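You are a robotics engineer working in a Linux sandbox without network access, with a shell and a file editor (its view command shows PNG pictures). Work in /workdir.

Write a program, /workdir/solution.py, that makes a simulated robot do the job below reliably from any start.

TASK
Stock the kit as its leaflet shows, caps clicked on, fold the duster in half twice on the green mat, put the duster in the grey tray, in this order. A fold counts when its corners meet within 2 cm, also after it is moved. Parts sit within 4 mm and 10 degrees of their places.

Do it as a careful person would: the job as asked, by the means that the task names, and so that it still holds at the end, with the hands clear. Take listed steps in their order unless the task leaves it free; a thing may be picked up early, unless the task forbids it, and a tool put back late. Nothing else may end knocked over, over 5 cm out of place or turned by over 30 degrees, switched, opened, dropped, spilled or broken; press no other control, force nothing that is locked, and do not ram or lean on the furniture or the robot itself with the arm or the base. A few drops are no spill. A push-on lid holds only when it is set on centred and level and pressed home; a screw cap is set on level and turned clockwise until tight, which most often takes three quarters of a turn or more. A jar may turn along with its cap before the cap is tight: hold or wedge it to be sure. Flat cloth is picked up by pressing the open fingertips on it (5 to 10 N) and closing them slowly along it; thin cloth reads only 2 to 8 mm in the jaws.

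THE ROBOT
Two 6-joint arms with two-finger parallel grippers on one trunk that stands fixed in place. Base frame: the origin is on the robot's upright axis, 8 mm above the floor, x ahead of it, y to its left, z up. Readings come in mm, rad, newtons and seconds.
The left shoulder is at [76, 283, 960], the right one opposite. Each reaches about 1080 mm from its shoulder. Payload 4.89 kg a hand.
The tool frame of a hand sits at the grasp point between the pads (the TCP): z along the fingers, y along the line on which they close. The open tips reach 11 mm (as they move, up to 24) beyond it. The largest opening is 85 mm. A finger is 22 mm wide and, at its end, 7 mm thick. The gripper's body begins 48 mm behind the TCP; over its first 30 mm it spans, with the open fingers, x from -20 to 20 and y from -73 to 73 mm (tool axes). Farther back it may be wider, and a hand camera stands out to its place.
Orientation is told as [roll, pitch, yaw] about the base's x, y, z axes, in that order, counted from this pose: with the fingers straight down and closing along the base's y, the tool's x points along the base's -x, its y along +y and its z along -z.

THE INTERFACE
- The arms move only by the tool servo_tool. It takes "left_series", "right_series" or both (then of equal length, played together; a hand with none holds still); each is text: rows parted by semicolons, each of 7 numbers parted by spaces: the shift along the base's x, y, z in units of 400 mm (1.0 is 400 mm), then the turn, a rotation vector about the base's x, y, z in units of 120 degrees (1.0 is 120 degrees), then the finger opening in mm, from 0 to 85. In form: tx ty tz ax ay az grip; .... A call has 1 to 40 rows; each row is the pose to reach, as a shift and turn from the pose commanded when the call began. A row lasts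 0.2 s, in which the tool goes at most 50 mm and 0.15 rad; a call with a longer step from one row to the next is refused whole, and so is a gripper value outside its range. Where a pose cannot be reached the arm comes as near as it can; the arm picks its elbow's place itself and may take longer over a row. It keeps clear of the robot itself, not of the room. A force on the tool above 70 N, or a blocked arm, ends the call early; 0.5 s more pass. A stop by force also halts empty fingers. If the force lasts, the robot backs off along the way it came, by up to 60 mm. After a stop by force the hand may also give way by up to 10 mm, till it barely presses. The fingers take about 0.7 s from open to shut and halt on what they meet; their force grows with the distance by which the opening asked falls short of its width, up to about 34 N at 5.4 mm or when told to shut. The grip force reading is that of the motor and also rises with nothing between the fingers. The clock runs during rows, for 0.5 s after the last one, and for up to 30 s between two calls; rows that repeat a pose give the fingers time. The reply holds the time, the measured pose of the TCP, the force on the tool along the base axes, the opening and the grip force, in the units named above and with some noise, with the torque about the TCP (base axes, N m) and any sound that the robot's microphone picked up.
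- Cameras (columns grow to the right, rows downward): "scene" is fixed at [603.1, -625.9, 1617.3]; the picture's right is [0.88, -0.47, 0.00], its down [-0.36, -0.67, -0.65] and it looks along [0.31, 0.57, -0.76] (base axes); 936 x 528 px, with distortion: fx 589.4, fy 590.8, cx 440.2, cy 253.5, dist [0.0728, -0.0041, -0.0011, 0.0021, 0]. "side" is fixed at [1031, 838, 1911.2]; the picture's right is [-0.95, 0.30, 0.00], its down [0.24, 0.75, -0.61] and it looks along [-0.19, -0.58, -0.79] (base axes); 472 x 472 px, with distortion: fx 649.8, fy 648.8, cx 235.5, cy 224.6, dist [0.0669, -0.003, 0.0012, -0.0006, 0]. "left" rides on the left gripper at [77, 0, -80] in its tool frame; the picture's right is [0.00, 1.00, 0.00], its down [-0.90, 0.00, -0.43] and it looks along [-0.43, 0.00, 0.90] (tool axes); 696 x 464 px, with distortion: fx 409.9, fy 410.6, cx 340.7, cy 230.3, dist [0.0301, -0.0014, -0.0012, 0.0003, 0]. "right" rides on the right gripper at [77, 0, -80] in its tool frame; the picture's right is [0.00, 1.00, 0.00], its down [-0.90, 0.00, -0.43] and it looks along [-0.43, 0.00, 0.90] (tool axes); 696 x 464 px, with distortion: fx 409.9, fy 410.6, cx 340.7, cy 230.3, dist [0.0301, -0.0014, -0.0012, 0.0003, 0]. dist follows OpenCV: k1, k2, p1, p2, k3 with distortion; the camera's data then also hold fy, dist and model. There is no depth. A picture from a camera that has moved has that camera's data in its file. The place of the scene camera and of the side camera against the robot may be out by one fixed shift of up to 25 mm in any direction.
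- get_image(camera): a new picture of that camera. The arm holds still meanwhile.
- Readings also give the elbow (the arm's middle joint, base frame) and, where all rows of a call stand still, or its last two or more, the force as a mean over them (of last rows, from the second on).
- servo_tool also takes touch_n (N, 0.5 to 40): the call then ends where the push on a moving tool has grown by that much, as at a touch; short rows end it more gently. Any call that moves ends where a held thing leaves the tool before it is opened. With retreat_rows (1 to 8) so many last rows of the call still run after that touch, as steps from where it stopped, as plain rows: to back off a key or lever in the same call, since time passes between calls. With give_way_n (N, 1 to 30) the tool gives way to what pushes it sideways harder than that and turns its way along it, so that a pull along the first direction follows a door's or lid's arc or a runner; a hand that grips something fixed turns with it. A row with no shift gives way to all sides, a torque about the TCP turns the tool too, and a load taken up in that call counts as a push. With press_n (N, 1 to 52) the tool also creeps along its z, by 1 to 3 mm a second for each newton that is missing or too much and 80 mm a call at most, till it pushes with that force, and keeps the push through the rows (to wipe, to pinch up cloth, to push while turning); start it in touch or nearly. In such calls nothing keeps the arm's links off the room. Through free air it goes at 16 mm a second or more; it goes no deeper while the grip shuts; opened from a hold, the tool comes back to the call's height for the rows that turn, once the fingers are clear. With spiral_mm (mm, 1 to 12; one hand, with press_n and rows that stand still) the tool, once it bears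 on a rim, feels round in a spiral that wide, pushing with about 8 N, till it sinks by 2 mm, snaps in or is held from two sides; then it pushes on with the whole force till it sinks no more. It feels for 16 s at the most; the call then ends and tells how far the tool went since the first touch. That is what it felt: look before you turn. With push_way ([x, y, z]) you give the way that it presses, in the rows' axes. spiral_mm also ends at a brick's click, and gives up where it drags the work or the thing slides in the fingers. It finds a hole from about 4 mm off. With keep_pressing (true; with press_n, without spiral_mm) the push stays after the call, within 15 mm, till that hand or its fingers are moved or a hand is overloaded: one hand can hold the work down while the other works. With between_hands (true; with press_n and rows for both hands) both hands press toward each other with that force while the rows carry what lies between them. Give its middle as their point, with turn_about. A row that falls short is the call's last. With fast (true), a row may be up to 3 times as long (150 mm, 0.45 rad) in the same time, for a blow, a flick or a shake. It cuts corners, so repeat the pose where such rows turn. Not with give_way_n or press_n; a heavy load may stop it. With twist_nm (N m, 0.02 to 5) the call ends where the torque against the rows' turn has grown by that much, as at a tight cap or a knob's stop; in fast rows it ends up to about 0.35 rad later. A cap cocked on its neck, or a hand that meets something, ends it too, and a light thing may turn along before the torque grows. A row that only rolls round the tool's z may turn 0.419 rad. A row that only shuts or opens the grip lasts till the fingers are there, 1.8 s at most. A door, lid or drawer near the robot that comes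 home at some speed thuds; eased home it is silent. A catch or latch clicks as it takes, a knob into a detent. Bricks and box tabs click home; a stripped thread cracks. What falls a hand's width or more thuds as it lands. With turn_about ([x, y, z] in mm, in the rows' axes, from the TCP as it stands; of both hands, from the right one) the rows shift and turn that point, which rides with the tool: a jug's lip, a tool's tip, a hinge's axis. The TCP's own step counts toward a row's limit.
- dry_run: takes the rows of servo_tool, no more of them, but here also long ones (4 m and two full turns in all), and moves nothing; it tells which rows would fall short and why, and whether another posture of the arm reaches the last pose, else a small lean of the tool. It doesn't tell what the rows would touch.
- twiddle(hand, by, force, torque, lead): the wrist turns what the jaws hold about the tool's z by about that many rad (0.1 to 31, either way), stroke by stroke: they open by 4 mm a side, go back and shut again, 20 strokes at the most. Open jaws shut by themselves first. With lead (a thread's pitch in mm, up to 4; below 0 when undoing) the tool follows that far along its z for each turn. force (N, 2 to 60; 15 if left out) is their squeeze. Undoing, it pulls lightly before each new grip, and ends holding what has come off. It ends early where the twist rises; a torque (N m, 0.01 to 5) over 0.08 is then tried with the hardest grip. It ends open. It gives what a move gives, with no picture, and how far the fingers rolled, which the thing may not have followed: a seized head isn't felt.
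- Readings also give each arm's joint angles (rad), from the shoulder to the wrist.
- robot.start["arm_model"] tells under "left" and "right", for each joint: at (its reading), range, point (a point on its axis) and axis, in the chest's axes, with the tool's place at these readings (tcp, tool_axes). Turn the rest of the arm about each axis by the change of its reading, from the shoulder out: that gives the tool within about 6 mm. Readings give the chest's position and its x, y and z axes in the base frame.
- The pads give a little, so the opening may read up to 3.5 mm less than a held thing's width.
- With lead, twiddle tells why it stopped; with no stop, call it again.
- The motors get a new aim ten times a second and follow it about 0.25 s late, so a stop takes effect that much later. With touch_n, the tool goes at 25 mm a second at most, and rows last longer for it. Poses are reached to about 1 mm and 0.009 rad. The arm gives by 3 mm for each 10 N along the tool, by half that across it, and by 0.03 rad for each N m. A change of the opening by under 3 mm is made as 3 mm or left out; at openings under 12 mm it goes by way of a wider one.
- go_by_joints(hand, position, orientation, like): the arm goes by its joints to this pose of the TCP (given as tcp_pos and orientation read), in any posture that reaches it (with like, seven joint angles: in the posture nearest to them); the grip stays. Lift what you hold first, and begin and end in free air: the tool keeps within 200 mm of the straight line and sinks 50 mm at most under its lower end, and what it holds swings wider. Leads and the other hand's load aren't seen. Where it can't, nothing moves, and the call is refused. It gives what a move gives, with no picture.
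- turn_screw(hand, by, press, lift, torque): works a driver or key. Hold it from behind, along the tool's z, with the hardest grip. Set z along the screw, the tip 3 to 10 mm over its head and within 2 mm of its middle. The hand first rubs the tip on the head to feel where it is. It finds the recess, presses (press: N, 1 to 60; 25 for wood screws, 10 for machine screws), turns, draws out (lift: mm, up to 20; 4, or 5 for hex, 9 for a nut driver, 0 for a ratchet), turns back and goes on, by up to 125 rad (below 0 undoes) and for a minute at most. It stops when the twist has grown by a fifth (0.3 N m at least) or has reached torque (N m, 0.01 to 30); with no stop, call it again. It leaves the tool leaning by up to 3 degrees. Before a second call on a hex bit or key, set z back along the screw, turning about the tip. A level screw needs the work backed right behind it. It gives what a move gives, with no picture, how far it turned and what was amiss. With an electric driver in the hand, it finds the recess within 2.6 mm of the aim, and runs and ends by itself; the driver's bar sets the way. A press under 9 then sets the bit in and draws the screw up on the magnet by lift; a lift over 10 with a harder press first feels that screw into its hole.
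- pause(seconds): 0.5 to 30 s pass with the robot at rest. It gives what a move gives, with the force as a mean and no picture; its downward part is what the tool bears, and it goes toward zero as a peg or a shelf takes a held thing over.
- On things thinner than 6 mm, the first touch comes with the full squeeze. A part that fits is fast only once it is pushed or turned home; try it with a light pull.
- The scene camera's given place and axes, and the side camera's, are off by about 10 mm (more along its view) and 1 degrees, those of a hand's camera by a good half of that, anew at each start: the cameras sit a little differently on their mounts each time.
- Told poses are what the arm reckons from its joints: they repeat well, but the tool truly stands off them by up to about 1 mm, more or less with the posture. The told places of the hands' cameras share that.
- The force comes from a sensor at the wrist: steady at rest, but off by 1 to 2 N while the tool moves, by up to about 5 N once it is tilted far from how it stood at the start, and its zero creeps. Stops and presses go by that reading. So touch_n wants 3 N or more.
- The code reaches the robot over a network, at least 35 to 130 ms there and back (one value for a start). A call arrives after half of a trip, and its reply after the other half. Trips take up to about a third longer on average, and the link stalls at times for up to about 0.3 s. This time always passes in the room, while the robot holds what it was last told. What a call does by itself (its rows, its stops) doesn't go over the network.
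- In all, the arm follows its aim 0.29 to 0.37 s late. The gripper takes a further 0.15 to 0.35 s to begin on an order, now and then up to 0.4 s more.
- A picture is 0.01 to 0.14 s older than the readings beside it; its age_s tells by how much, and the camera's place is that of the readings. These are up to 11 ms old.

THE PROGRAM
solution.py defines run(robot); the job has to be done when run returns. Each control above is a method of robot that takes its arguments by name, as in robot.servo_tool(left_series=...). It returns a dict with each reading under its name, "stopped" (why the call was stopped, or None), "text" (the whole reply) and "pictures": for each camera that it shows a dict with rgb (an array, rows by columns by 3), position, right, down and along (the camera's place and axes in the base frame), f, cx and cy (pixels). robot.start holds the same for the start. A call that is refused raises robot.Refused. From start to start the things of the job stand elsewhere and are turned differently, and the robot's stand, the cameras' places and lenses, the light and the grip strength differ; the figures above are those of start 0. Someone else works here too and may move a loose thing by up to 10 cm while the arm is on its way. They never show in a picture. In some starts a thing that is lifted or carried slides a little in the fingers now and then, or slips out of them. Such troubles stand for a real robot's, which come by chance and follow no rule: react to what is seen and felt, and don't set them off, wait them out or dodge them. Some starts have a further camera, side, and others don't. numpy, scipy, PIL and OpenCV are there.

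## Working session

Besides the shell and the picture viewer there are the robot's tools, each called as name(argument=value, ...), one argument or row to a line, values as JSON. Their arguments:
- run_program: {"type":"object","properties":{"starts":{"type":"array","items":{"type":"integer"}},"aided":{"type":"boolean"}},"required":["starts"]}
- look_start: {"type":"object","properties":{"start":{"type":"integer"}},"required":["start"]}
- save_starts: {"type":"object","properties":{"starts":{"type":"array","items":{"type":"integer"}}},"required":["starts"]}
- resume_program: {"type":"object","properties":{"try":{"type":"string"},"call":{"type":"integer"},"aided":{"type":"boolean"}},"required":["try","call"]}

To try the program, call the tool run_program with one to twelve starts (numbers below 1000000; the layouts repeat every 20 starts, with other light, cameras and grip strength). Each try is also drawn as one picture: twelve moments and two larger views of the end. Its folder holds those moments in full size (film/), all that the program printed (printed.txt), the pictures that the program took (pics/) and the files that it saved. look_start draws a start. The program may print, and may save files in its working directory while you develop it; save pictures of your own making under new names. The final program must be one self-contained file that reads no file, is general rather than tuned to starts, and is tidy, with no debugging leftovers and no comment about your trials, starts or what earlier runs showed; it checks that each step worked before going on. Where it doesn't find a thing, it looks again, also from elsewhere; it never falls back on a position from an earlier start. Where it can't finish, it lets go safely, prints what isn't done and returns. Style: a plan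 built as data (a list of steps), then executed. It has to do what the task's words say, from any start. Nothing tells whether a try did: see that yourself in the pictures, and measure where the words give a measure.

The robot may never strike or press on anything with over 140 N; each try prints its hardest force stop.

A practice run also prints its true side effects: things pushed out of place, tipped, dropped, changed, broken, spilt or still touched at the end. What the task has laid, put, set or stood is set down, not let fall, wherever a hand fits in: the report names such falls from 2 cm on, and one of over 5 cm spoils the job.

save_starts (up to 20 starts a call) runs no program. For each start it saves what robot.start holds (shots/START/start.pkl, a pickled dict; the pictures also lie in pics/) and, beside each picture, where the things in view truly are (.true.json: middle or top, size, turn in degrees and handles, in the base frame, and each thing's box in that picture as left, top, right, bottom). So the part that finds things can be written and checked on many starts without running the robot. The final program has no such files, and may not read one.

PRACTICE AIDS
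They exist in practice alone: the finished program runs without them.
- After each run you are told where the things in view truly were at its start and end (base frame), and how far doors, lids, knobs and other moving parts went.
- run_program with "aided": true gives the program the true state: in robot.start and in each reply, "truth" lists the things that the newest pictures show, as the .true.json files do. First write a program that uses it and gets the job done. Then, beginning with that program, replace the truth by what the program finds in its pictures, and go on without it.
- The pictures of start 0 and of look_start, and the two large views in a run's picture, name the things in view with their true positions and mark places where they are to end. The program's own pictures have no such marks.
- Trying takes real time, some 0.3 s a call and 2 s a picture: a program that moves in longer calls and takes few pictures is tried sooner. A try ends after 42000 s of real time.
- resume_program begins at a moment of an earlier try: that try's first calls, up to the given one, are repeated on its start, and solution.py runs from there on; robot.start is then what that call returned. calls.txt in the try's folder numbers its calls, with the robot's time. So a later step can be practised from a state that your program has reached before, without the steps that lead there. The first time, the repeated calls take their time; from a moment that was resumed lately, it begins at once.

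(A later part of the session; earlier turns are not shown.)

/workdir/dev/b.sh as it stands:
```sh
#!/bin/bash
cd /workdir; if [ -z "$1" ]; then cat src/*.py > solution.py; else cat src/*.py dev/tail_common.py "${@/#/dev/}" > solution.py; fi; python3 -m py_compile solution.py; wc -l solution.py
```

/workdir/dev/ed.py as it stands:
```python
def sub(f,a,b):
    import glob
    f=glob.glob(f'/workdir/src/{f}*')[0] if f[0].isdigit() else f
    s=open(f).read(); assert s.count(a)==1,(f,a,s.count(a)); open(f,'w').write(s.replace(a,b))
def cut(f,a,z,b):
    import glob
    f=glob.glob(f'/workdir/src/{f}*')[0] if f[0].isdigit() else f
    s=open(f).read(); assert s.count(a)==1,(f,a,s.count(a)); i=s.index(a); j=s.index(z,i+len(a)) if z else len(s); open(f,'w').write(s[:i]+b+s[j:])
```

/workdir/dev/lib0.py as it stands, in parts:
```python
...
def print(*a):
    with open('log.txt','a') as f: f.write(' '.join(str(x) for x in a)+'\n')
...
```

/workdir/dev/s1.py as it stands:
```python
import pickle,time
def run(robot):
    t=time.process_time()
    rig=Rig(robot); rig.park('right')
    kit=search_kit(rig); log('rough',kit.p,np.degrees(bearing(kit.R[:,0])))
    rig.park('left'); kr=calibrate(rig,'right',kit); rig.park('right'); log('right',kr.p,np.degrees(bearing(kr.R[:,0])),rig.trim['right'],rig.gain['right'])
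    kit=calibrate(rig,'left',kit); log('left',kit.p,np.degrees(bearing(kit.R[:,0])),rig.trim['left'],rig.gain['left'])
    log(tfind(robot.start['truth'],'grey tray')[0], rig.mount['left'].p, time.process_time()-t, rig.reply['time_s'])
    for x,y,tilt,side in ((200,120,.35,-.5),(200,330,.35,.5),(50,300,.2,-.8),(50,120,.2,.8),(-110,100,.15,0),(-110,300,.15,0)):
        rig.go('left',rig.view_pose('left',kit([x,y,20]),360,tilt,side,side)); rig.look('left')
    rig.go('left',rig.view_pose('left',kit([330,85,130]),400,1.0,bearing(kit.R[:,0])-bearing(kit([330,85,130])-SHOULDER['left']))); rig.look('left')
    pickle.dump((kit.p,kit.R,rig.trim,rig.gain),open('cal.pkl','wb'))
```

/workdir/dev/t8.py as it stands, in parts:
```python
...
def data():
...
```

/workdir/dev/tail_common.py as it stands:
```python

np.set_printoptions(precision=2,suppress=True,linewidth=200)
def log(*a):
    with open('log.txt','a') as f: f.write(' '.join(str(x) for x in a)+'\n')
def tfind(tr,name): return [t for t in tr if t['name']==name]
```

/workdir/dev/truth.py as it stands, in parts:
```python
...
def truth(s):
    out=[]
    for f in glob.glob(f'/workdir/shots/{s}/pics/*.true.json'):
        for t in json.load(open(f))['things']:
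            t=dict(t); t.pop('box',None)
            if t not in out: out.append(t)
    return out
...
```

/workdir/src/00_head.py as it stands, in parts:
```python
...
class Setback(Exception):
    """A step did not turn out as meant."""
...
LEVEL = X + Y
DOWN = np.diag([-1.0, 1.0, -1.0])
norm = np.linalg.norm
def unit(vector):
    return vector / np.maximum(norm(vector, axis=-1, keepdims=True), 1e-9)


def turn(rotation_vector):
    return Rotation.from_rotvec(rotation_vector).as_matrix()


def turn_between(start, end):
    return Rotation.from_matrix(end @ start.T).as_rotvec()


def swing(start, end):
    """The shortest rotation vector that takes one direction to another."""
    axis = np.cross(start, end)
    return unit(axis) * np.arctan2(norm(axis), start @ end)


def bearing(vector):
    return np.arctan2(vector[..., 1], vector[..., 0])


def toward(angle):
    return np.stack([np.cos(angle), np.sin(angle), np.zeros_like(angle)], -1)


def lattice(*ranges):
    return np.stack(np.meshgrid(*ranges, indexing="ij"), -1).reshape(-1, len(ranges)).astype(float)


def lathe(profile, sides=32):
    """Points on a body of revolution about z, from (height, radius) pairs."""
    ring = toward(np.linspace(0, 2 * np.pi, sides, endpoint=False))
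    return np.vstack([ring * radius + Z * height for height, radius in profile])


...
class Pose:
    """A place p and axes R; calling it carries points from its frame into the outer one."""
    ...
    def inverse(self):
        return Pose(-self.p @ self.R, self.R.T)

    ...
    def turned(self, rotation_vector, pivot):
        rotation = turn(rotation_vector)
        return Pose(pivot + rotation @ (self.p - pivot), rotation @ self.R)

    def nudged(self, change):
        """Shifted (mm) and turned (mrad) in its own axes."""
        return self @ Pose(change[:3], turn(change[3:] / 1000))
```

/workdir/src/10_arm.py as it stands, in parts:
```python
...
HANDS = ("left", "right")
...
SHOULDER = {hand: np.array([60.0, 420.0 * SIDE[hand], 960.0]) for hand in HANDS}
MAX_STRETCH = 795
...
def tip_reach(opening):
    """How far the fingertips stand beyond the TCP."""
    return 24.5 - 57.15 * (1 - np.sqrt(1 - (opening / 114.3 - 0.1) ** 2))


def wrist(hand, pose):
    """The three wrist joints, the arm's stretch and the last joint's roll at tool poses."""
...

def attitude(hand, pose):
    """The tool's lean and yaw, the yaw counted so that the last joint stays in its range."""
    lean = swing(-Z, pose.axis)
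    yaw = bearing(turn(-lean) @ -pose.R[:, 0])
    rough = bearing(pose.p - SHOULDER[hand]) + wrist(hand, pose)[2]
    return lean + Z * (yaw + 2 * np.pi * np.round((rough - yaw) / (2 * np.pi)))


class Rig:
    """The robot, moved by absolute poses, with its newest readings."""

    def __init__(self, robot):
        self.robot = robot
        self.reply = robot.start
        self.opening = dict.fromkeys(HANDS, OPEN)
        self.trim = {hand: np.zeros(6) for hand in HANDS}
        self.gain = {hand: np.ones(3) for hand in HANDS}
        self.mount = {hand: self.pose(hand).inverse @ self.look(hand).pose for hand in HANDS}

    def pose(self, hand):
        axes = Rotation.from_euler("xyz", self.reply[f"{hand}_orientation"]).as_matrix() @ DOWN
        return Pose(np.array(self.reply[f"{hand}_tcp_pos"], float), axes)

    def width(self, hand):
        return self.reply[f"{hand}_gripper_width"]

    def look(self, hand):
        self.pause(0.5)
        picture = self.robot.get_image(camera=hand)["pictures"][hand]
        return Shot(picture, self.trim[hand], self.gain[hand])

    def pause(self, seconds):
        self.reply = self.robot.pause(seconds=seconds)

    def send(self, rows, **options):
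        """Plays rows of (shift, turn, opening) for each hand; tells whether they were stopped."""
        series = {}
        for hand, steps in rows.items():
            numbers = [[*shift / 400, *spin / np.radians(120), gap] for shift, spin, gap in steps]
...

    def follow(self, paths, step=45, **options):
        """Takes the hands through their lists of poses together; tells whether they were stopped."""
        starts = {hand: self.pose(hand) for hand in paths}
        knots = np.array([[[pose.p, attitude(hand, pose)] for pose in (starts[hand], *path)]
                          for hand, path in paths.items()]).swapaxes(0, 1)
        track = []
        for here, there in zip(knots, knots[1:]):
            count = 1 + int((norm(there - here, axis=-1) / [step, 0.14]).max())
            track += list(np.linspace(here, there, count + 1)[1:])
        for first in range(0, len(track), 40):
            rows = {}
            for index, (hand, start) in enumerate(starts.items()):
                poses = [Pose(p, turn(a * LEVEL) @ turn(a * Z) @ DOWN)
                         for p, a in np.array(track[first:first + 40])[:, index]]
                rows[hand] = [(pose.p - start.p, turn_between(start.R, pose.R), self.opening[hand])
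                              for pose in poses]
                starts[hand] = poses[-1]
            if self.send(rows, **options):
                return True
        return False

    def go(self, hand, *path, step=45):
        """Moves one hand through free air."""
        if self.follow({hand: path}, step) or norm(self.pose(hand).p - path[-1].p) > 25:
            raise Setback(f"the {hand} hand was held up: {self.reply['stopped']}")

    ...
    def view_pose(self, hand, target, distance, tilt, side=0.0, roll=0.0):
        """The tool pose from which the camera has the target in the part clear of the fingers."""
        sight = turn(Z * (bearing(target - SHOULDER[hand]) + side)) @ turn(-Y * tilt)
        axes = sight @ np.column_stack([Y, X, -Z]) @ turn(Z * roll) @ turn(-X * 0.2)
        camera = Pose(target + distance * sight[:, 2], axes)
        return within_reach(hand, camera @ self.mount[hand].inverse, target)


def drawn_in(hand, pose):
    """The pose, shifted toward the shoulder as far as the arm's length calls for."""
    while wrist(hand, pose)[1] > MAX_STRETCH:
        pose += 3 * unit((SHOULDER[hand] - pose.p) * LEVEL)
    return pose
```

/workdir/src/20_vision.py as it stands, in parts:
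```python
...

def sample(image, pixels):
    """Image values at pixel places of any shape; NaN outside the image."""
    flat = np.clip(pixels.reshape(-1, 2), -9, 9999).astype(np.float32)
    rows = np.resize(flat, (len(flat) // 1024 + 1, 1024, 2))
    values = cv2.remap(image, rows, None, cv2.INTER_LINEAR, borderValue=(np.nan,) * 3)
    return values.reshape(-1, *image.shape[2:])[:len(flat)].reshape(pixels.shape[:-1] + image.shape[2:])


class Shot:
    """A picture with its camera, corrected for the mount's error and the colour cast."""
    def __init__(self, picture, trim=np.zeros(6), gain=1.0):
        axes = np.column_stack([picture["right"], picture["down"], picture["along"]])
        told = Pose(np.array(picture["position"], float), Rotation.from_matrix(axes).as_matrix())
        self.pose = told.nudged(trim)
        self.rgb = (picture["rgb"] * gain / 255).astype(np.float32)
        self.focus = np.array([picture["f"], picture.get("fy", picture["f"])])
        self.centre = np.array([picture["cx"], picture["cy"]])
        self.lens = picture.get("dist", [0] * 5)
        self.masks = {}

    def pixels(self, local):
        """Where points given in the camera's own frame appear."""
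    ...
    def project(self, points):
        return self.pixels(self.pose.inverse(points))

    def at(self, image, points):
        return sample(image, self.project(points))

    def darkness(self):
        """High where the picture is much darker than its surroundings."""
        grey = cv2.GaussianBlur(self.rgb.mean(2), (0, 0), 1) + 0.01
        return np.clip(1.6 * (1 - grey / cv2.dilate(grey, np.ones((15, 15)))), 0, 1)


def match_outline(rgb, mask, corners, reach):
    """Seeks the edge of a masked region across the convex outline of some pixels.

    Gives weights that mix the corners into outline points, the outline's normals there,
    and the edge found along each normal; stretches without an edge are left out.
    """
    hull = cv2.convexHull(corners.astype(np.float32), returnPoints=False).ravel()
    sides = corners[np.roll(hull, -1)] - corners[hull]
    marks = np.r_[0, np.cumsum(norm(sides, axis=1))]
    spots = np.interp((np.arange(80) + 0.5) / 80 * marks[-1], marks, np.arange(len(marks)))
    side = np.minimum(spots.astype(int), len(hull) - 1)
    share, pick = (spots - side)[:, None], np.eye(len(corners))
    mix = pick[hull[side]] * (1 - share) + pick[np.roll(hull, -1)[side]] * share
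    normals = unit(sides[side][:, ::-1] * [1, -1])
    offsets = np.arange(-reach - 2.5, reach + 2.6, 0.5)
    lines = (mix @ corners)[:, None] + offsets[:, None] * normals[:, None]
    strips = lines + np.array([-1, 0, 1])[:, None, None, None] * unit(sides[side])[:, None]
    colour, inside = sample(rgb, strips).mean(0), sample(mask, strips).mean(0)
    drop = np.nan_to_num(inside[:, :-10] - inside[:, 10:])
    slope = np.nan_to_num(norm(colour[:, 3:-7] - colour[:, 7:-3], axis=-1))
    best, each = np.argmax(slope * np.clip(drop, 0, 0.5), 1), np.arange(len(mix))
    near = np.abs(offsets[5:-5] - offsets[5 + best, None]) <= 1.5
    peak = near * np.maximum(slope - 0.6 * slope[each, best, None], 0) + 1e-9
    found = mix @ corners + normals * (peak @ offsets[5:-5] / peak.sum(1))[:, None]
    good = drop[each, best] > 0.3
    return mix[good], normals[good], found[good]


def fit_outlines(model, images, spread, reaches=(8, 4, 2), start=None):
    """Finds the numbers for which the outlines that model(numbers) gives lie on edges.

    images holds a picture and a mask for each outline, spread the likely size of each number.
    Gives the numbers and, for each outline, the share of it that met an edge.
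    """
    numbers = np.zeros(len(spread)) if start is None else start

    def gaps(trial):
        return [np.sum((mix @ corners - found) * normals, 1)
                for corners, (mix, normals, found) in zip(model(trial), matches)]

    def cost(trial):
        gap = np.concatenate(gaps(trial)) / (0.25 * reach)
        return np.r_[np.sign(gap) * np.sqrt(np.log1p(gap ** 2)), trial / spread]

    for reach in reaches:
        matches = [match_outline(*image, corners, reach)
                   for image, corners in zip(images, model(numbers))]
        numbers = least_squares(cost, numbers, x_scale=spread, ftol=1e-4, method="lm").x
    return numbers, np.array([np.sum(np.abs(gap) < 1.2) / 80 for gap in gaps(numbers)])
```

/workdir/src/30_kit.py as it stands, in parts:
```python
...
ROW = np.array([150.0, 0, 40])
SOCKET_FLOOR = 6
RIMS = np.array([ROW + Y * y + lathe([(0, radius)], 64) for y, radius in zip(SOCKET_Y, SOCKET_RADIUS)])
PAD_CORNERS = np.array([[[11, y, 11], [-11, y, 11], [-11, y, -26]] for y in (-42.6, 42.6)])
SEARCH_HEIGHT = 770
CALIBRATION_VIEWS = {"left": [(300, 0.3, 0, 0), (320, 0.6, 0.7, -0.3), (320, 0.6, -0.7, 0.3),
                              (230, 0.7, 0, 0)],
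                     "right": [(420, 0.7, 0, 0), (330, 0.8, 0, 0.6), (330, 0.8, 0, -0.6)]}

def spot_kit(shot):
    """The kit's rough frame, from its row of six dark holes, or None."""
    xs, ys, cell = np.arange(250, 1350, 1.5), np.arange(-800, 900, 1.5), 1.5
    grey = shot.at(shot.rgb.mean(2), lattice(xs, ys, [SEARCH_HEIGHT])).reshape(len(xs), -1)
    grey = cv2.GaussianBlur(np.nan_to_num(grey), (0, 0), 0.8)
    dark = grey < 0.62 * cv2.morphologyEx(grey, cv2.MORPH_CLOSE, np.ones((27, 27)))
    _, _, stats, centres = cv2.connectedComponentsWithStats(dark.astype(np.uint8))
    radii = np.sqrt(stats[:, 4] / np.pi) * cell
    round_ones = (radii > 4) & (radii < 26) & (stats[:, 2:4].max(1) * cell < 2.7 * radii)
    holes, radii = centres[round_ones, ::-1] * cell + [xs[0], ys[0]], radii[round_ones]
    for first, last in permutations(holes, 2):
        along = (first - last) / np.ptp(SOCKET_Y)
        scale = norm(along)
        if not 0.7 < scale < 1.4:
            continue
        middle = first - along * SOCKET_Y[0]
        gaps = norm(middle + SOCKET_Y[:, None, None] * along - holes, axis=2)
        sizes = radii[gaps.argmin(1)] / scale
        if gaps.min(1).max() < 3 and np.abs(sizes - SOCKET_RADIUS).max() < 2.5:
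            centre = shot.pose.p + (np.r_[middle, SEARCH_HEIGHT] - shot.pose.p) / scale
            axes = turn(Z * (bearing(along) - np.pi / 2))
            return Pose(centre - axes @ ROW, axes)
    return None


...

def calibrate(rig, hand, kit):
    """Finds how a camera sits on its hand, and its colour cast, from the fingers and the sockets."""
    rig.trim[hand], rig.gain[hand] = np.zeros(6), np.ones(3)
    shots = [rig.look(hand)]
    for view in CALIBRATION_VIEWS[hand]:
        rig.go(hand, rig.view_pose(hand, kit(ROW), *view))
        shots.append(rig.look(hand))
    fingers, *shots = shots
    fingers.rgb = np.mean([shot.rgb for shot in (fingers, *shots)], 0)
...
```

View /workdir/v/a.png

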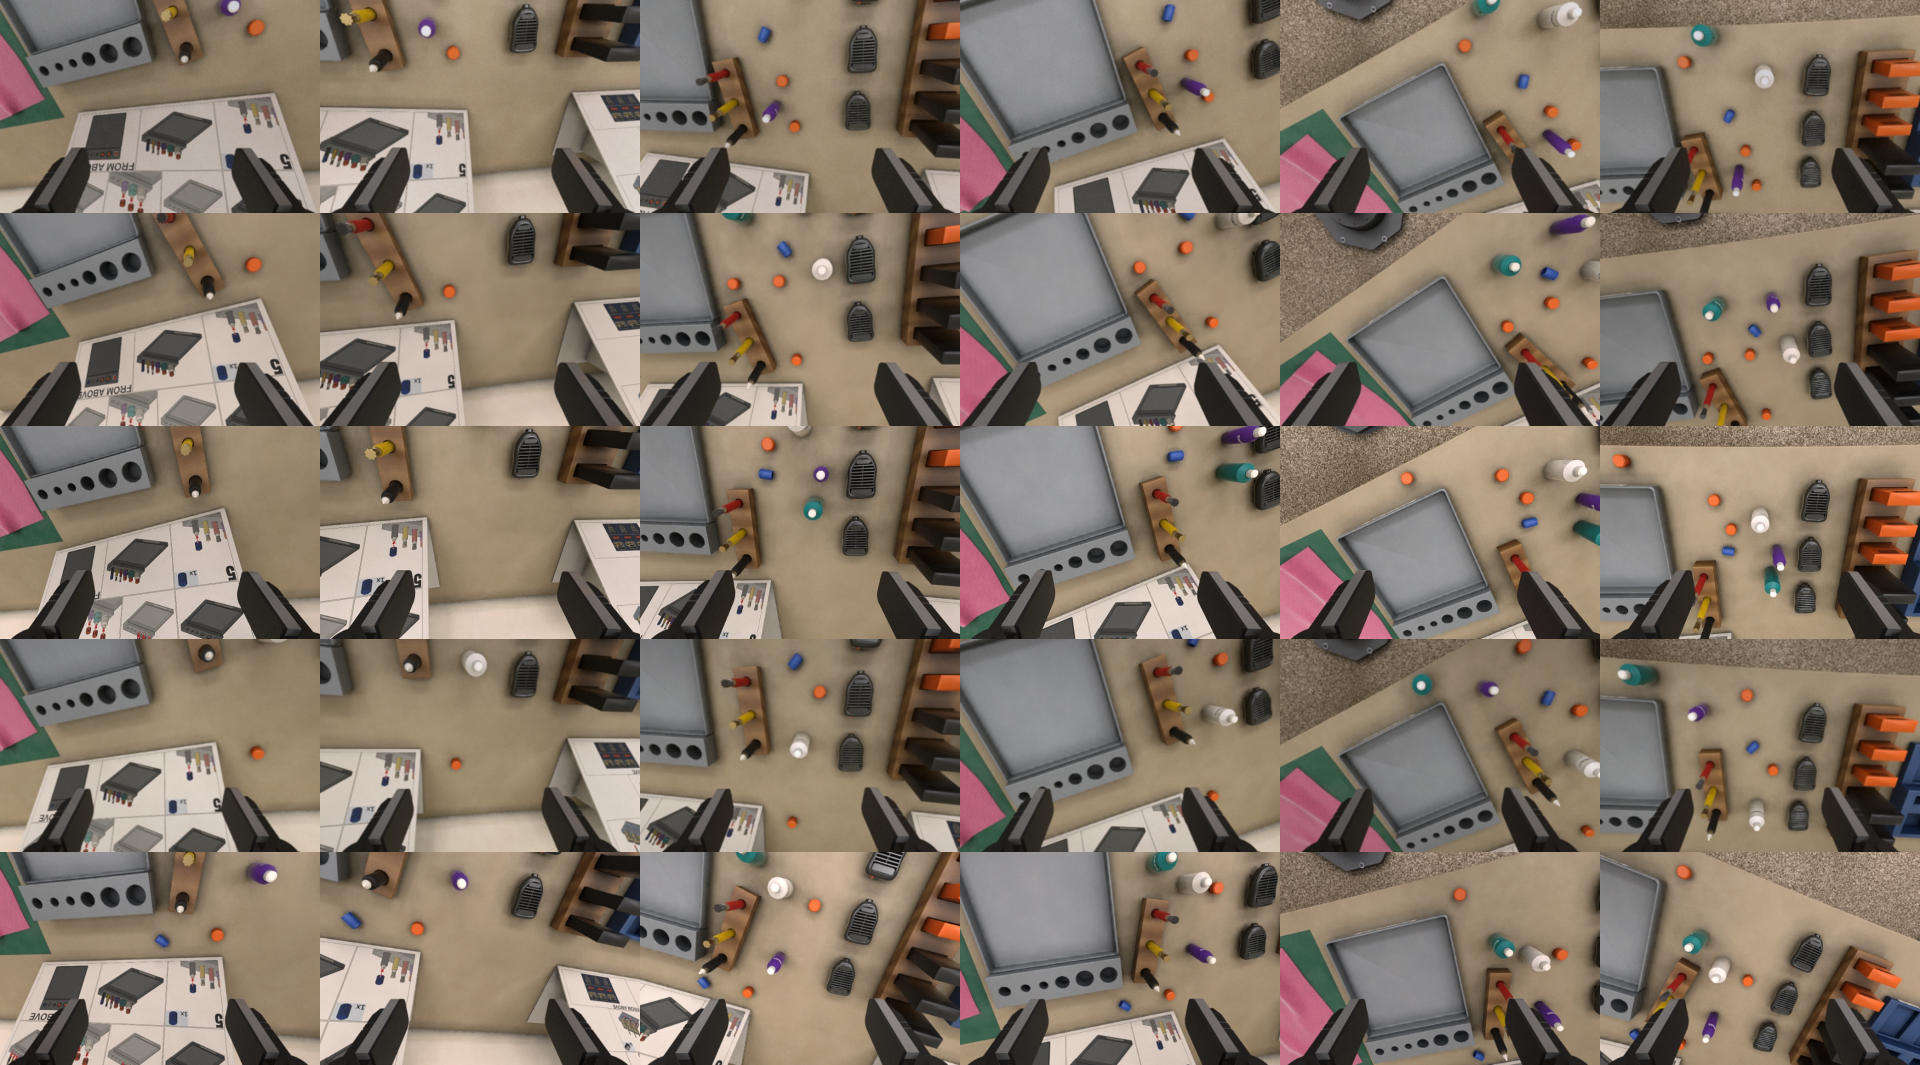

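```bash
cd /workdir && python3 - <<'E'
import sys; sys.path.insert(0,'dev')
from ed import *
# vision
cut('20','    def darkness(self):','def match_outline','''    def darkness(self):
        """High where the picture is much darker than its surroundings."""
        grey = cv2.GaussianBlur(self.rgb.mean(2), (0, 0), 1) + 0.01
        return np.clip(1.6 * (1 - grey / cv2.dilate(grey, np.ones((21, 21)))), 0, 1)

    def mask(self, colour):
        """1 where the picture has that colour, 0 where it has not, NaN where it is hidden."""
        if colour not in self.masks:
            hsv = cv2.cvtColor(cv2.GaussianBlur(self.rgb, (0, 0), 0.8), cv2.COLOR_RGB2HSV)
            hsv[..., 0] = (hsv[..., 0] + 50) % 360 - 50
            mask = np.any([cv2.inRange(hsv, *np.array(box, float).T) for box in COLOURS[colour]], 0)
            mask = cv2.GaussianBlur(mask.astype(np.float32), (0, 0), 0.8)
            self.masks[colour] = np.where(self.hidden, np.nan, mask)
        return self.masks[colour]

    def hide(self, points):
        """Marks what a convex body covers."""
        hull = cv2.convexHull(self.project(points).round().astype(np.int32))
        cv2.fillConvexPoly(self.hidden, hull, 1)
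        cv2.polylines(self.hidden, [hull], True, 1, 5)


''')
sub('20','        self.masks = {}\n','        self.hidden = np.zeros(self.rgb.shape[:2], np.uint8)\n        self.masks = {}\n')
sub('20','def sample(image','''# Boxes of hue, saturation and value, in pictures scaled so that the kit is a middle grey.
ANY = (-360, 360)
COLOURS = {
    "white": [((-10, 70), (0.05, 0.2), (0.35, 9)), (ANY, (0, 0.2), (0.72, 9))],
    "teal": [((160, 195), (0.3, 1), (0.08, 9))],
    "purple": [((250, 300), (0.3, 1), (0.08, 9))],
    "red": [((-8, 11), (0.6, 1), (0.15, 9))],
    "yellow": [((39, 56), (0.72, 1), (0.25, 9))],
    "black": [(ANY, (0, 0.55), (0, 0.2))],
    "orange": [((11, 25), (0.62, 1), (0.55, 9)), ((11, 23), (0.76, 1), (0.3, 9))],
    "blue": [((208, 240), (0.3, 1), (0.06, 9))],
    "pink": [((-35, -3), (0.25, 0.72), (0.15, 9))],
    "green": [((115, 165), (0.18, 1), (0.08, 9))],
    "table": [((24, 46), (0.2, 0.43), (0.22, 9))],
}


def sample(image''')
sub('20','reaches=(8, 4, 2), start=None):','reaches=(8, 4, 2), start=None, weights=None):')
sub('20','''        return np.r_[np.sign(gap) * np.sqrt(np.log1p(gap ** 2)), trial / spread]''','''        return np.r_[weight * np.sign(gap) * np.sqrt(np.log1p(gap ** 2)), trial / spread]''')
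sub('20','''        numbers = least_squares(''','''        weight = np.repeat(weights or [1] * len(images), [len(match[0]) for match in matches])
        numbers = least_squares(''')
# arm
cut('10','def attitude','class Rig','''def attitude(hand, pose):
    """The tool's lean and yaw, the yaw counted so that the last joint stays in its range."""
    lean = swing(-Z, pose.axis)
    yaw = bearing(turn(-lean) @ -pose.R[:, 0])
    rough = bearing(pose.p - SHOULDER[hand]) + wrist(hand, pose)[2]
    return lean + Z * (yaw + 2 * np.pi * np.round((rough - yaw) / (2 * np.pi)))


def trace(paths, step):
    """Fills in each hand's list of poses with steps short enough for a row, the hands in time."""
    knots = np.array([[[pose.p, attitude(hand, pose)] for pose in path]
                      for hand, path in paths.items()]).swapaxes(0, 1)
    track = [knots[0]]
    for here, there in zip(knots, knots[1:]):
        count = 1 + int((norm(there - here, axis=-1) / [step, 0.14]).max())
        track += list(np.linspace(here, there, count + 1)[1:])
    return {hand: [Pose(p, turn(angles * LEVEL) @ turn(angles * Z) @ DOWN) for p, angles in own]
            for hand, own in zip(paths, np.swapaxes(track, 0, 1))}


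def drawn_in(hand, pose):
    """The pose, shifted toward the shoulder as far as the arm's length calls for."""
    while wrist(hand, pose)[1] > MAX_STRETCH + 10:
        pose += 3 * unit((SHOULDER[hand] - pose.p) * LEVEL)
    return pose


def finger_boxes(opening):
    """The fingers and their links as boxes, each a range of the tool's x, y and z."""
    tip = tip_reach(opening)
    return [((-wide, wide), (side * opening / 2, side * min(opening / 2 + thick, 73)),
             (tip - back, tip - front))
            for wide, thick, front, back in ((11, 7.5, 0, 6), (11, 13.5, 6, 40), (15, 32, 40, 55),
                                             (18, 45, 55, 70), (20, 73, 70, 120))
            for side in (-1, 1)]


''')
cut('10','    def follow(self','    def go(self','''    def follow(self, paths, step=45, **options):
        """Takes the hands through their lists of poses; tells whether they were stopped."""
        tracks = trace({hand: [self.pose(hand), *path] for hand, path in paths.items()}, step)
        for first in range(0, min(map(len, tracks.values())) - 1, 40):
            rows = {hand: [(pose.p - track[first].p, turn_between(track[first].R, pose.R),
                            self.opening[hand]) for pose in track[first + 1:first + 41]]
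                    for hand, track in tracks.items()}
            if self.send(rows, **options):
                return True
        return False

''')
cut('10','''target)


def drawn_in''',None,'target)\n\n\n')
sub('10','''        self.mount = {hand: self.pose(hand).inverse @ self.look(hand).pose for hand in HANDS}''','''        self.mount = {hand: self.pose(hand).inverse @ Shot(robot.start["pictures"][hand]).pose
                      for hand in HANDS}''')
sub('10','''        return Shot(picture, self.trim[hand], self.gain[hand])''','''        shot = Shot(picture, self.trim[hand], self.gain[hand])
        for box in finger_boxes(self.width(hand))[:6]:
            shot.hide(self.pose(hand)(lattice(*box)))
        return shot''')
# kit
sub('30','''PAD_CORNERS = np.array([[[11, y, 11], [-11, y, 11], [-11, y, -26]] for y in (-42.6, 42.6)])''','''PADS = np.array([[[6.5, y, 10.3], [-6.5, y, 10.3], [-9.7, y, 9], [-11, y, 5.8], [-11, y, -10],
                  [4, y, -10]] for y in (-42.6, 42.6)])''')
cut('30','CALIBRATION_VIEWS = ','def spot_kit','''CALIBRATION_VIEWS = {"left": [(330, 0.3, 0, 1.2), (330, 0.3, 0, -1.2), (230, 0.5, 0, 0)],
                     "right": [(400, 0.7, 0, 0.8), (400, 0.7, 0, -0.8), (300, 0.7, 0, 0)]}


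''')
cut('30','def calibrate',None,'''def rough_mount(fingers, mount):
    """The shift of a hand's camera that brings the open pads onto their outline in a picture."""
    edges = np.linspace(PADS[:, [0, 3]], PADS[:, [1, 4]], 8)
    outward = 1.5 * np.array([Z, -X])
    shifts = lattice(np.arange(-20, 21), np.arange(-20, 21), np.arange(-24, 25, 2))
    grey = np.log(cv2.GaussianBlur(fingers.rgb.mean(2), (0, 0), 1.5) + 0.03)
    outer, inner = (sample(grey, fingers.pixels(mount.inverse(spots.reshape(-1, 3)) - shifts[:, None]))
                    for spots in (edges + outward, edges - outward))
    return shifts[np.argmax(np.nan_to_num(np.minimum(outer - inner, 0.6)).mean(1))]


def calibrate(rig, hand, kit):
    """Finds how a camera sits on its hand, and its colour cast, from the fingers and the sockets."""
    rig.trim[hand], rig.gain[hand] = np.zeros(6), np.ones(3)
    shots = []
    for view in CALIBRATION_VIEWS[hand]:
        rig.go(hand, rig.view_pose(hand, kit(ROW), *view))
        shots.append(rig.look(hand))
    fingers, mount = Shot(rig.robot.start["pictures"][hand]), rig.mount[hand]
    fingers.rgb = np.mean([shot.rgb for shot in (fingers, *shots)], 0)
    shift = rough_mount(fingers, mount)
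    kit = next((spot + shot.pose.R @ shift for shot in shots[::-1] if (spot := spot_kit(shot))), kit)

    def kit_at(numbers):
        return kit.nudged(np.r_[numbers[6:9], 0, 0, numbers[9]])

    def appearances(numbers, points):
        return [shot.pixels(shot.pose.nudged(numbers[:6]).inverse(kit_at(numbers)(points)))
                for shot in shots]

    def model(numbers):
        pads = fingers.pixels(mount.nudged(numbers[:6]).inverse(PADS))
        return [*pads, *np.concatenate(appearances(numbers, RIMS))]

    images = [(fingers.rgb, fingers.darkness())] * len(PADS)
    for shot in shots:
        images += [(shot.rgb, shot.darkness())] * len(RIMS)
    numbers, seen = fit_outlines(model, images, [8] * 3 + [10] * 3 + [20] * 4, (10, 6, 3, 2),
                                 np.r_[shift, np.zeros(7)], [10, 10] + [1] * (len(images) - 2))
    if seen[:2].min() < 0.3 or seen[2:].reshape(len(shots), -1).mean(1).min() < 0.4:
        raise Setback(f"the {hand} camera could not be calibrated")
    top = appearances(numbers, ROW + lattice([-24, 24], np.arange(-100, 101, 10), [0]))
    greys = np.vstack([sample(shot.rgb, pixels) for shot, pixels in zip(shots, top)])
    rig.trim[hand], rig.gain[hand] = numbers[:6], 0.5 / np.nanmedian(greys, 0)
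    return kit_at(numbers)


''')
E
cat > src/40_parts.py <<'E'
# --------------------------------------------------------------------------------- the parts

@dataclass(frozen=True)
class Kind:
    """A sort of part. Its coloured body and its head are (height, radius) pairs from its foot."""
    name: str
    colour: str
    body: tuple
    head: tuple
    keep_free: float
    sunk: float = 0

    @property
    def radius(self):
        return max(radius for _, radius in self.body)

    @property
    def barrel(self):
        return max(height for height, radius in self.body if radius > 0.8 * self.radius)

    @property
    def length(self):
        return (self.body + self.head)[-1][0]


NECK = ((78, 6.3), (80, 3))
BRISTLES = ((88, 5), (104, 5.5))
FLASK = ((0, 15), (1.5, 16), (58, 16), (66, 8))
HANDLE = ((0, 6), (1.5, 7), (75, 7), (78, 6))
WHITE = Kind("white bottle", "white", FLASK, NECK, 38)
TEAL = Kind("teal bottle", "teal", FLASK, NECK, 38)
TUBE = Kind("swab tube", "purple", ((0, 11), (1.5, 12), (58, 12), (67, 7.5)), NECK, 38)
SOFT = Kind("red brush", "red", HANDLE, BRISTLES, 50, 22)
BRASS = Kind("yellow brush", "yellow", HANDLE, BRISTLES, 50, 22)
PEN = Kind("pen", "black", ((0, 8), (1.5, 9), (76, 9), (78, 8)), ((87, 5), (98, 1)), 50, 22)
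CAP = Kind("bottle cap", "orange", ((0, 11), (15, 11), (18, 9.5)), (), 1.5)
PEN_CAP = Kind("pen cap", "blue", ((0, 9), (22, 9), (25, 7.5)), (), -1)


@dataclass(eq=False)
class Part:
    """A part whose pose has its origin at the foot and z toward the head."""
    kind: Kind
    pose: Pose

    @property
    def upright(self):
        return self.pose.axis[2] > 0.95

    @property
    def middle(self):
        return self.pose(Z * self.kind.barrel / 2)

    def solid(self):
        return self.pose(lathe(self.kind.body + self.kind.head))


def floor_at(kit, points):
    """The height of what a thing would rest on there: table, tray or socket block."""
    x, y, _ = np.moveaxis(kit.inverse(points), -1, 0)
    return kit.p[2] + (np.abs(y) < 120) * (4 * (np.abs(x) < 118) + ROW[2] * (np.abs(x - ROW[0]) < 32))


def likeness(shots, kind, feet, axes, sunk):
    """For trial poses of a part, how well its colour fills its outline and ends there."""
    angles = np.r_[np.linspace(0, np.pi, 5), np.linspace(np.pi, 2 * np.pi, 5), [0, np.pi] * 3]
    shares = np.r_[[1] * 5, [0] * 5, np.repeat([0.25, 0.5, 0.75], 2)]
    cos, sin = np.cos(angles)[:, None, None], np.sin(angles)[:, None, None]
    spine = feet + axes * (sunk + shares * (kind.barrel - sunk))[:, None, None]
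    contrasts = []
    for shot in shots:
        sight = unit(spine[-3] - shot.pose.p)
        across = unit(np.cross(axes, sight))
        along = np.cross(sight, across)
        end_on = np.abs(np.sum(axes * sight, 1, keepdims=True))
        rim = spine + kind.radius * (across * cos + along * end_on * sin)
        outward = 2.5 * (across * cos + along * sin)
        mask = shot.mask(kind.colour)
        contrasts.append(shot.at(mask, rim - outward) - shot.at(mask, rim + outward))
    contrasts = np.vstack(contrasts)
    return np.nansum(contrasts, 0) / (np.isfinite(contrasts).sum(0) + 0.7 * len(angles))


def refine(shots, part, sunk, spread, reaches=(8, 4, 2)):
    """The part moved onto its outline in the pictures, and the share of the outline that fits."""
    body = lathe([(max(height, sunk), radius) for height, radius in part.kind.body])

    def pose_at(numbers):
        return part.pose.turned(numbers[3:] / 1000, part.middle) + numbers[:3]

    numbers, seen = fit_outlines(
        lambda numbers: [shot.project(pose_at(numbers)(body)) for shot in shots],
        [(shot.rgb, shot.mask(part.kind.colour)) for shot in shots], spread, reaches)
    return Part(part.kind, pose_at(numbers)), seen.max()


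STANDING = np.array([5, 5, 1e-3, 1e-3, 1e-3, 1e-3])
LYING = np.array([5, 5, 0.3, 20, 20, 200])


def sharpen(shots, part):
    """Refines the pose of a loose part."""
    if abs(part.pose.axis[2]) > 0.95:
        return refine(shots, part, part.kind.sunk, STANDING)
    return refine(shots, part, 0, LYING)


def spot_parts(shots, kit, kind, count, area):
    """Up to count loose parts of a kind at the given spots, standing or lying, likeliest first."""
    ground = area * LEVEL + Z * floor_at(kit, area)[:, None]
    half = kind.barrel / 2
    stances = [(Z * (half + SOCKET_FLOOR * bool(kind.sunk)), [Z], kind.sunk),
               (Z * kind.radius, toward(np.arange(0, np.pi, 3 / (half + kind.radius))), 0)]
    trials = []
    for rise, directions, sunk in stances:
        hits = np.array([shot.at(shot.mask(kind.colour), ground + rise) for shot in shots])
        middles = (ground + rise)[np.nansum(hits, 0) > 0.45 * np.isfinite(hits).sum(0) + 0.3]
        for axis in directions if len(middles) else []:
            feet, axes = middles - axis * half, np.tile(axis, (len(middles), 1))
            trials.append(np.c_[likeness(shots, kind, feet, axes, sunk), feet, axes, middles])
    trials, parts = np.vstack(trials or [np.zeros((0, 10))]), []
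    while len(parts) < count and len(trials) and trials[:, 0].max() > 0.3:
        score, *best = trials[trials[:, 0].argmax()]
        foot, axis, middle = np.reshape(best, (3, 3))
        trials = trials[norm(trials[:, 7:] - middle, axis=1) > 1.6 * kind.radius]
        part, seen = sharpen(shots, Part(kind, Pose(foot, turn(swing(Z, axis)))))
        part.score = (score, seen, trials[:, 0].max(initial=0))
        if seen > 0.4:
            parts.append(part)
    return parts


E
dev/b.sh s1.py; cat >> dev/tail_common.py <<'E'
TN={'white bottle':'contact cleaner bottle','teal bottle':'screen cleaner bottle','swab tube':'swab tube','red brush':'soft brush','yellow brush':'brass brush','pen':'contact pen','bottle cap':'bottle cap','pen cap':'pen cap'}
def terr(T,part):
    c=part.pose(Z*part.kind.length/2); L=tfind(T,TN[part.kind.name])
    if not L: return 'no truth'
    t=min(L,key=lambda t:norm(t['centre']-c)); return f"{(c-t['centre']).round(1)} tilt {t['tilt']}/{np.degrees(np.arccos(min(1,part.pose.axis[2]))):.0f}"+(f" yaw {t['yaw']}/{np.degrees(bearing(part.pose.axis)):.0f}" if t['tilt']>5 else '')
E
dev/b.sh s1.py; cat > dev/t9.py <<'E'
from t8 import *
mount=Pose(np.array([77.1,-.6,-80.9]),np.array([[0,1,0],[-0.9026,0,-0.4305],[-0.4305,0,0.9026]]).T)
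for s,kit,shots in data():
    for sh in shots:
        for b in finger_boxes(85)[:6]: sh.hide((sh.pose@mount.inverse)(lattice(*b)))
    area=kit(lattice(np.arange(-220,400,2),np.arange(-150,470,2),[0])); T=truth(s)
    for k,n in ((WHITE,1),(TEAL,1),(TUBE,1),(SOFT,1),(BRASS,1),(PEN,1),(CAP,3),(PEN_CAP,1)):
        t=time.time(); P=spot_parts(shots,kit,k,n,area)
        print(s,k.name,f'{time.time()-t:.1f}s',*[f'{np.array(p.score)} {terr(T,p)} |' for p in P])
E
python3 dev/t9.py
```

```text
637 solution.py
642 solution.py
1 white bottle 4.4s [0.51 0.99 0.38] [ 1.5 -0.4 -0.7] tilt 0/0 |
1 teal bottle 0.2s [0.42 0.66 0.14] [-0.1 -0.7 -0.7] tilt 0/0 |
1 swab tube 0.2s [0.45 0.64 0.13] [ 1.7 -1.8 -0.7] tilt 0/0 |
1 red brush 0.1s [0.64 0.57 0.  ] [-0.2 -1.6 -0.7] tilt 0/0 |
1 yellow brush 0.2s [0.53 0.76 0.12] [-0.4 -1.9 -0.7] tilt 0/0 |
1 pen 0.6s [0.57 0.75 0.32] [-0.7 -1.9 -0.7] tilt 0/0 |
1 bottle cap 0.4s [0.69 1.   0.66] [ 1.2 -1.2 -0.7] tilt 0/0 | [0.66 0.95 0.63] [ 0.  -1.  -0.7] tilt 0/0 | [0.63 1.   0.  ] [ 1.7 -0.6 -0.7] tilt 0/0 |
1 pen cap 0.2s [0.64 0.9  0.22] [ 0.3 -0.2  0.6] tilt 90/88 yaw 158.0/158 |
8 white bottle 3.6s [0.5  1.   0.43] [ 1.4  0.2 -0.7] tilt 0/0 |
8 teal bottle 0.2s [0.32 0.46 0.17] [ 0.6 -0.8 -0.7] tilt 0/0 |
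8 swab tube 0.2s [0.37 0.51 0.16] [ 3.4  0.9 -0.7] tilt 0/0 |
8 red brush 0.1s [0.56 0.76 0.09] [-1.  -1.5 -0.7] tilt 0/0 |
8 yellow brush 0.2s [0.56 0.72 0.25] [ 0.2 -1.4 -0.7] tilt 0/0 |
8 pen 0.7s [0.52 0.74 0.3 ] [ 0.1 -1.6 -0.7] tilt 0/0 |
8 bottle cap 0.4s [0.69 1.   0.68] [ 1.6 -1.3 -0.7] tilt 0/0 | [0.68 1.   0.66] [ 2.4 -1.5 -0.7] tilt 0/0 | [0.66 0.96 0.  ] [-0.6 -0.9 -0.7] tilt 0/0 |
8 pen cap 0.2s [0.63 1.   0.28] [ 0.7 -1.  -0.1] tilt 90/91 yaw 36.0/35 |
12 white bottle 4.2s [0.56 1.   0.39] [ 0.5  0.1 -1. ] tilt 0/0 |
12 teal bottle 0.3s [0.39 0.65 0.18] [ 0.5 -0.2 -1. ] tilt 0/0 |
12 swab tube 0.2s [0.51 1.   0.16] [ 0.8 -0.2 -1. ] tilt 0/0 |
12 red brush 0.1s [0.62 0.61 0.  ] [-0.5 -0.5 -1. ] tilt 0/0 |
12 yellow brush 0.1s [0.59 0.79 0.1 ] [-0.8 -0.5 -1. ] tilt 0/0 |
12 pen 0.7s [0.66 0.75 0.36] [-0.3 -0.5 -1. ] tilt 0/0 |
12 bottle cap 0.3s [0.76 0.94 0.7 ] [ 0.1 -0.3 -1. ] tilt 0/0 | [0.7  0.85 0.69] [-0.2 -0.4 -1. ] tilt 0/0 | [0.69 0.91 0.  ] [-0.2 -1.3 -1. ] tilt 0/0 |
12 pen cap 0.2s [0.68 0.97 0.25] [-0.4  1.   0. ] tilt 90/90 yaw -89.0/91 |
4 white bottle 3.2s [0.58 0.94 0.38] [ 0.6  1.5 -3.4] tilt 0/0 |
4 teal bottle 0.2s
4 swab tube 0.2s [0.34 0.46 0.1 ] [-0.7  0.3 -3.4] tilt 0/0 |
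4 red brush 0.1s [0.56 0.65 0.  ] [-0.4  0.5 -3.4] tilt 0/0 |
4 yellow brush 0.1s [0.61 0.78 0.07] [-0.4  0.4 -3.4] tilt 0/0 |
4 pen 0.7s [0.55 0.79 0.35] [-0.7  0.2 -3.4] tilt 0/0 |
4 bottle cap 0.3s [0.71 1.   0.65] [ 0.3  1.9 -3.4] tilt 0/0 | [0.65 1.   0.62] [ 0.5  1.3 -3.4] tilt 0/0 | [0.62 0.79 0.15] [-1.5  1.7 -3.4] tilt 0/0 |
4 pen cap 0.2s [0.6  1.   0.07] [-0.8  1.  -1.4] tilt 90/89 yaw -31.0/154 |
18 white bottle 3.2s [0.6  0.64 0.42] [ 0.4  1.9 -1.2] tilt 0/0 |
18 teal bottle 0.2s [0.35 0.45 0.  ] [ 1.6  1.6 -1.2] tilt 0/0 |
18 swab tube 0.2s [0.51 0.81 0.16] [ 2.2  2.6 -1.2] tilt 0/0 |
18 red brush 0.1s [0.63 0.65 0.  ] [ 0.8  1.7 -1.2] tilt 0/0 |
18 yellow brush 0.1s [0.46 0.56 0.09] [ 1.1  0.8 -1.2] tilt 0/0 |
18 pen 0.7s [0.57 0.82 0.37] [ 0.1  1.6 -1.2] tilt 0/0 |
18 bottle cap 0.3s [0.75 0.99 0.73] [ 2.1  0.7 -1.2] tilt 0/0 | [0.73 0.78 0.7 ] [ 0.7  1.6 -1.2] tilt 0/0 | [0.7  0.95 0.  ] [ 0.7  1.6 -1.2] tilt 0/0 |
18 pen cap 0.2s [0.68 1.   0.22] [ 2.1  0.5 -1.1] tilt 90/88 yaw 56.0/57 |
```

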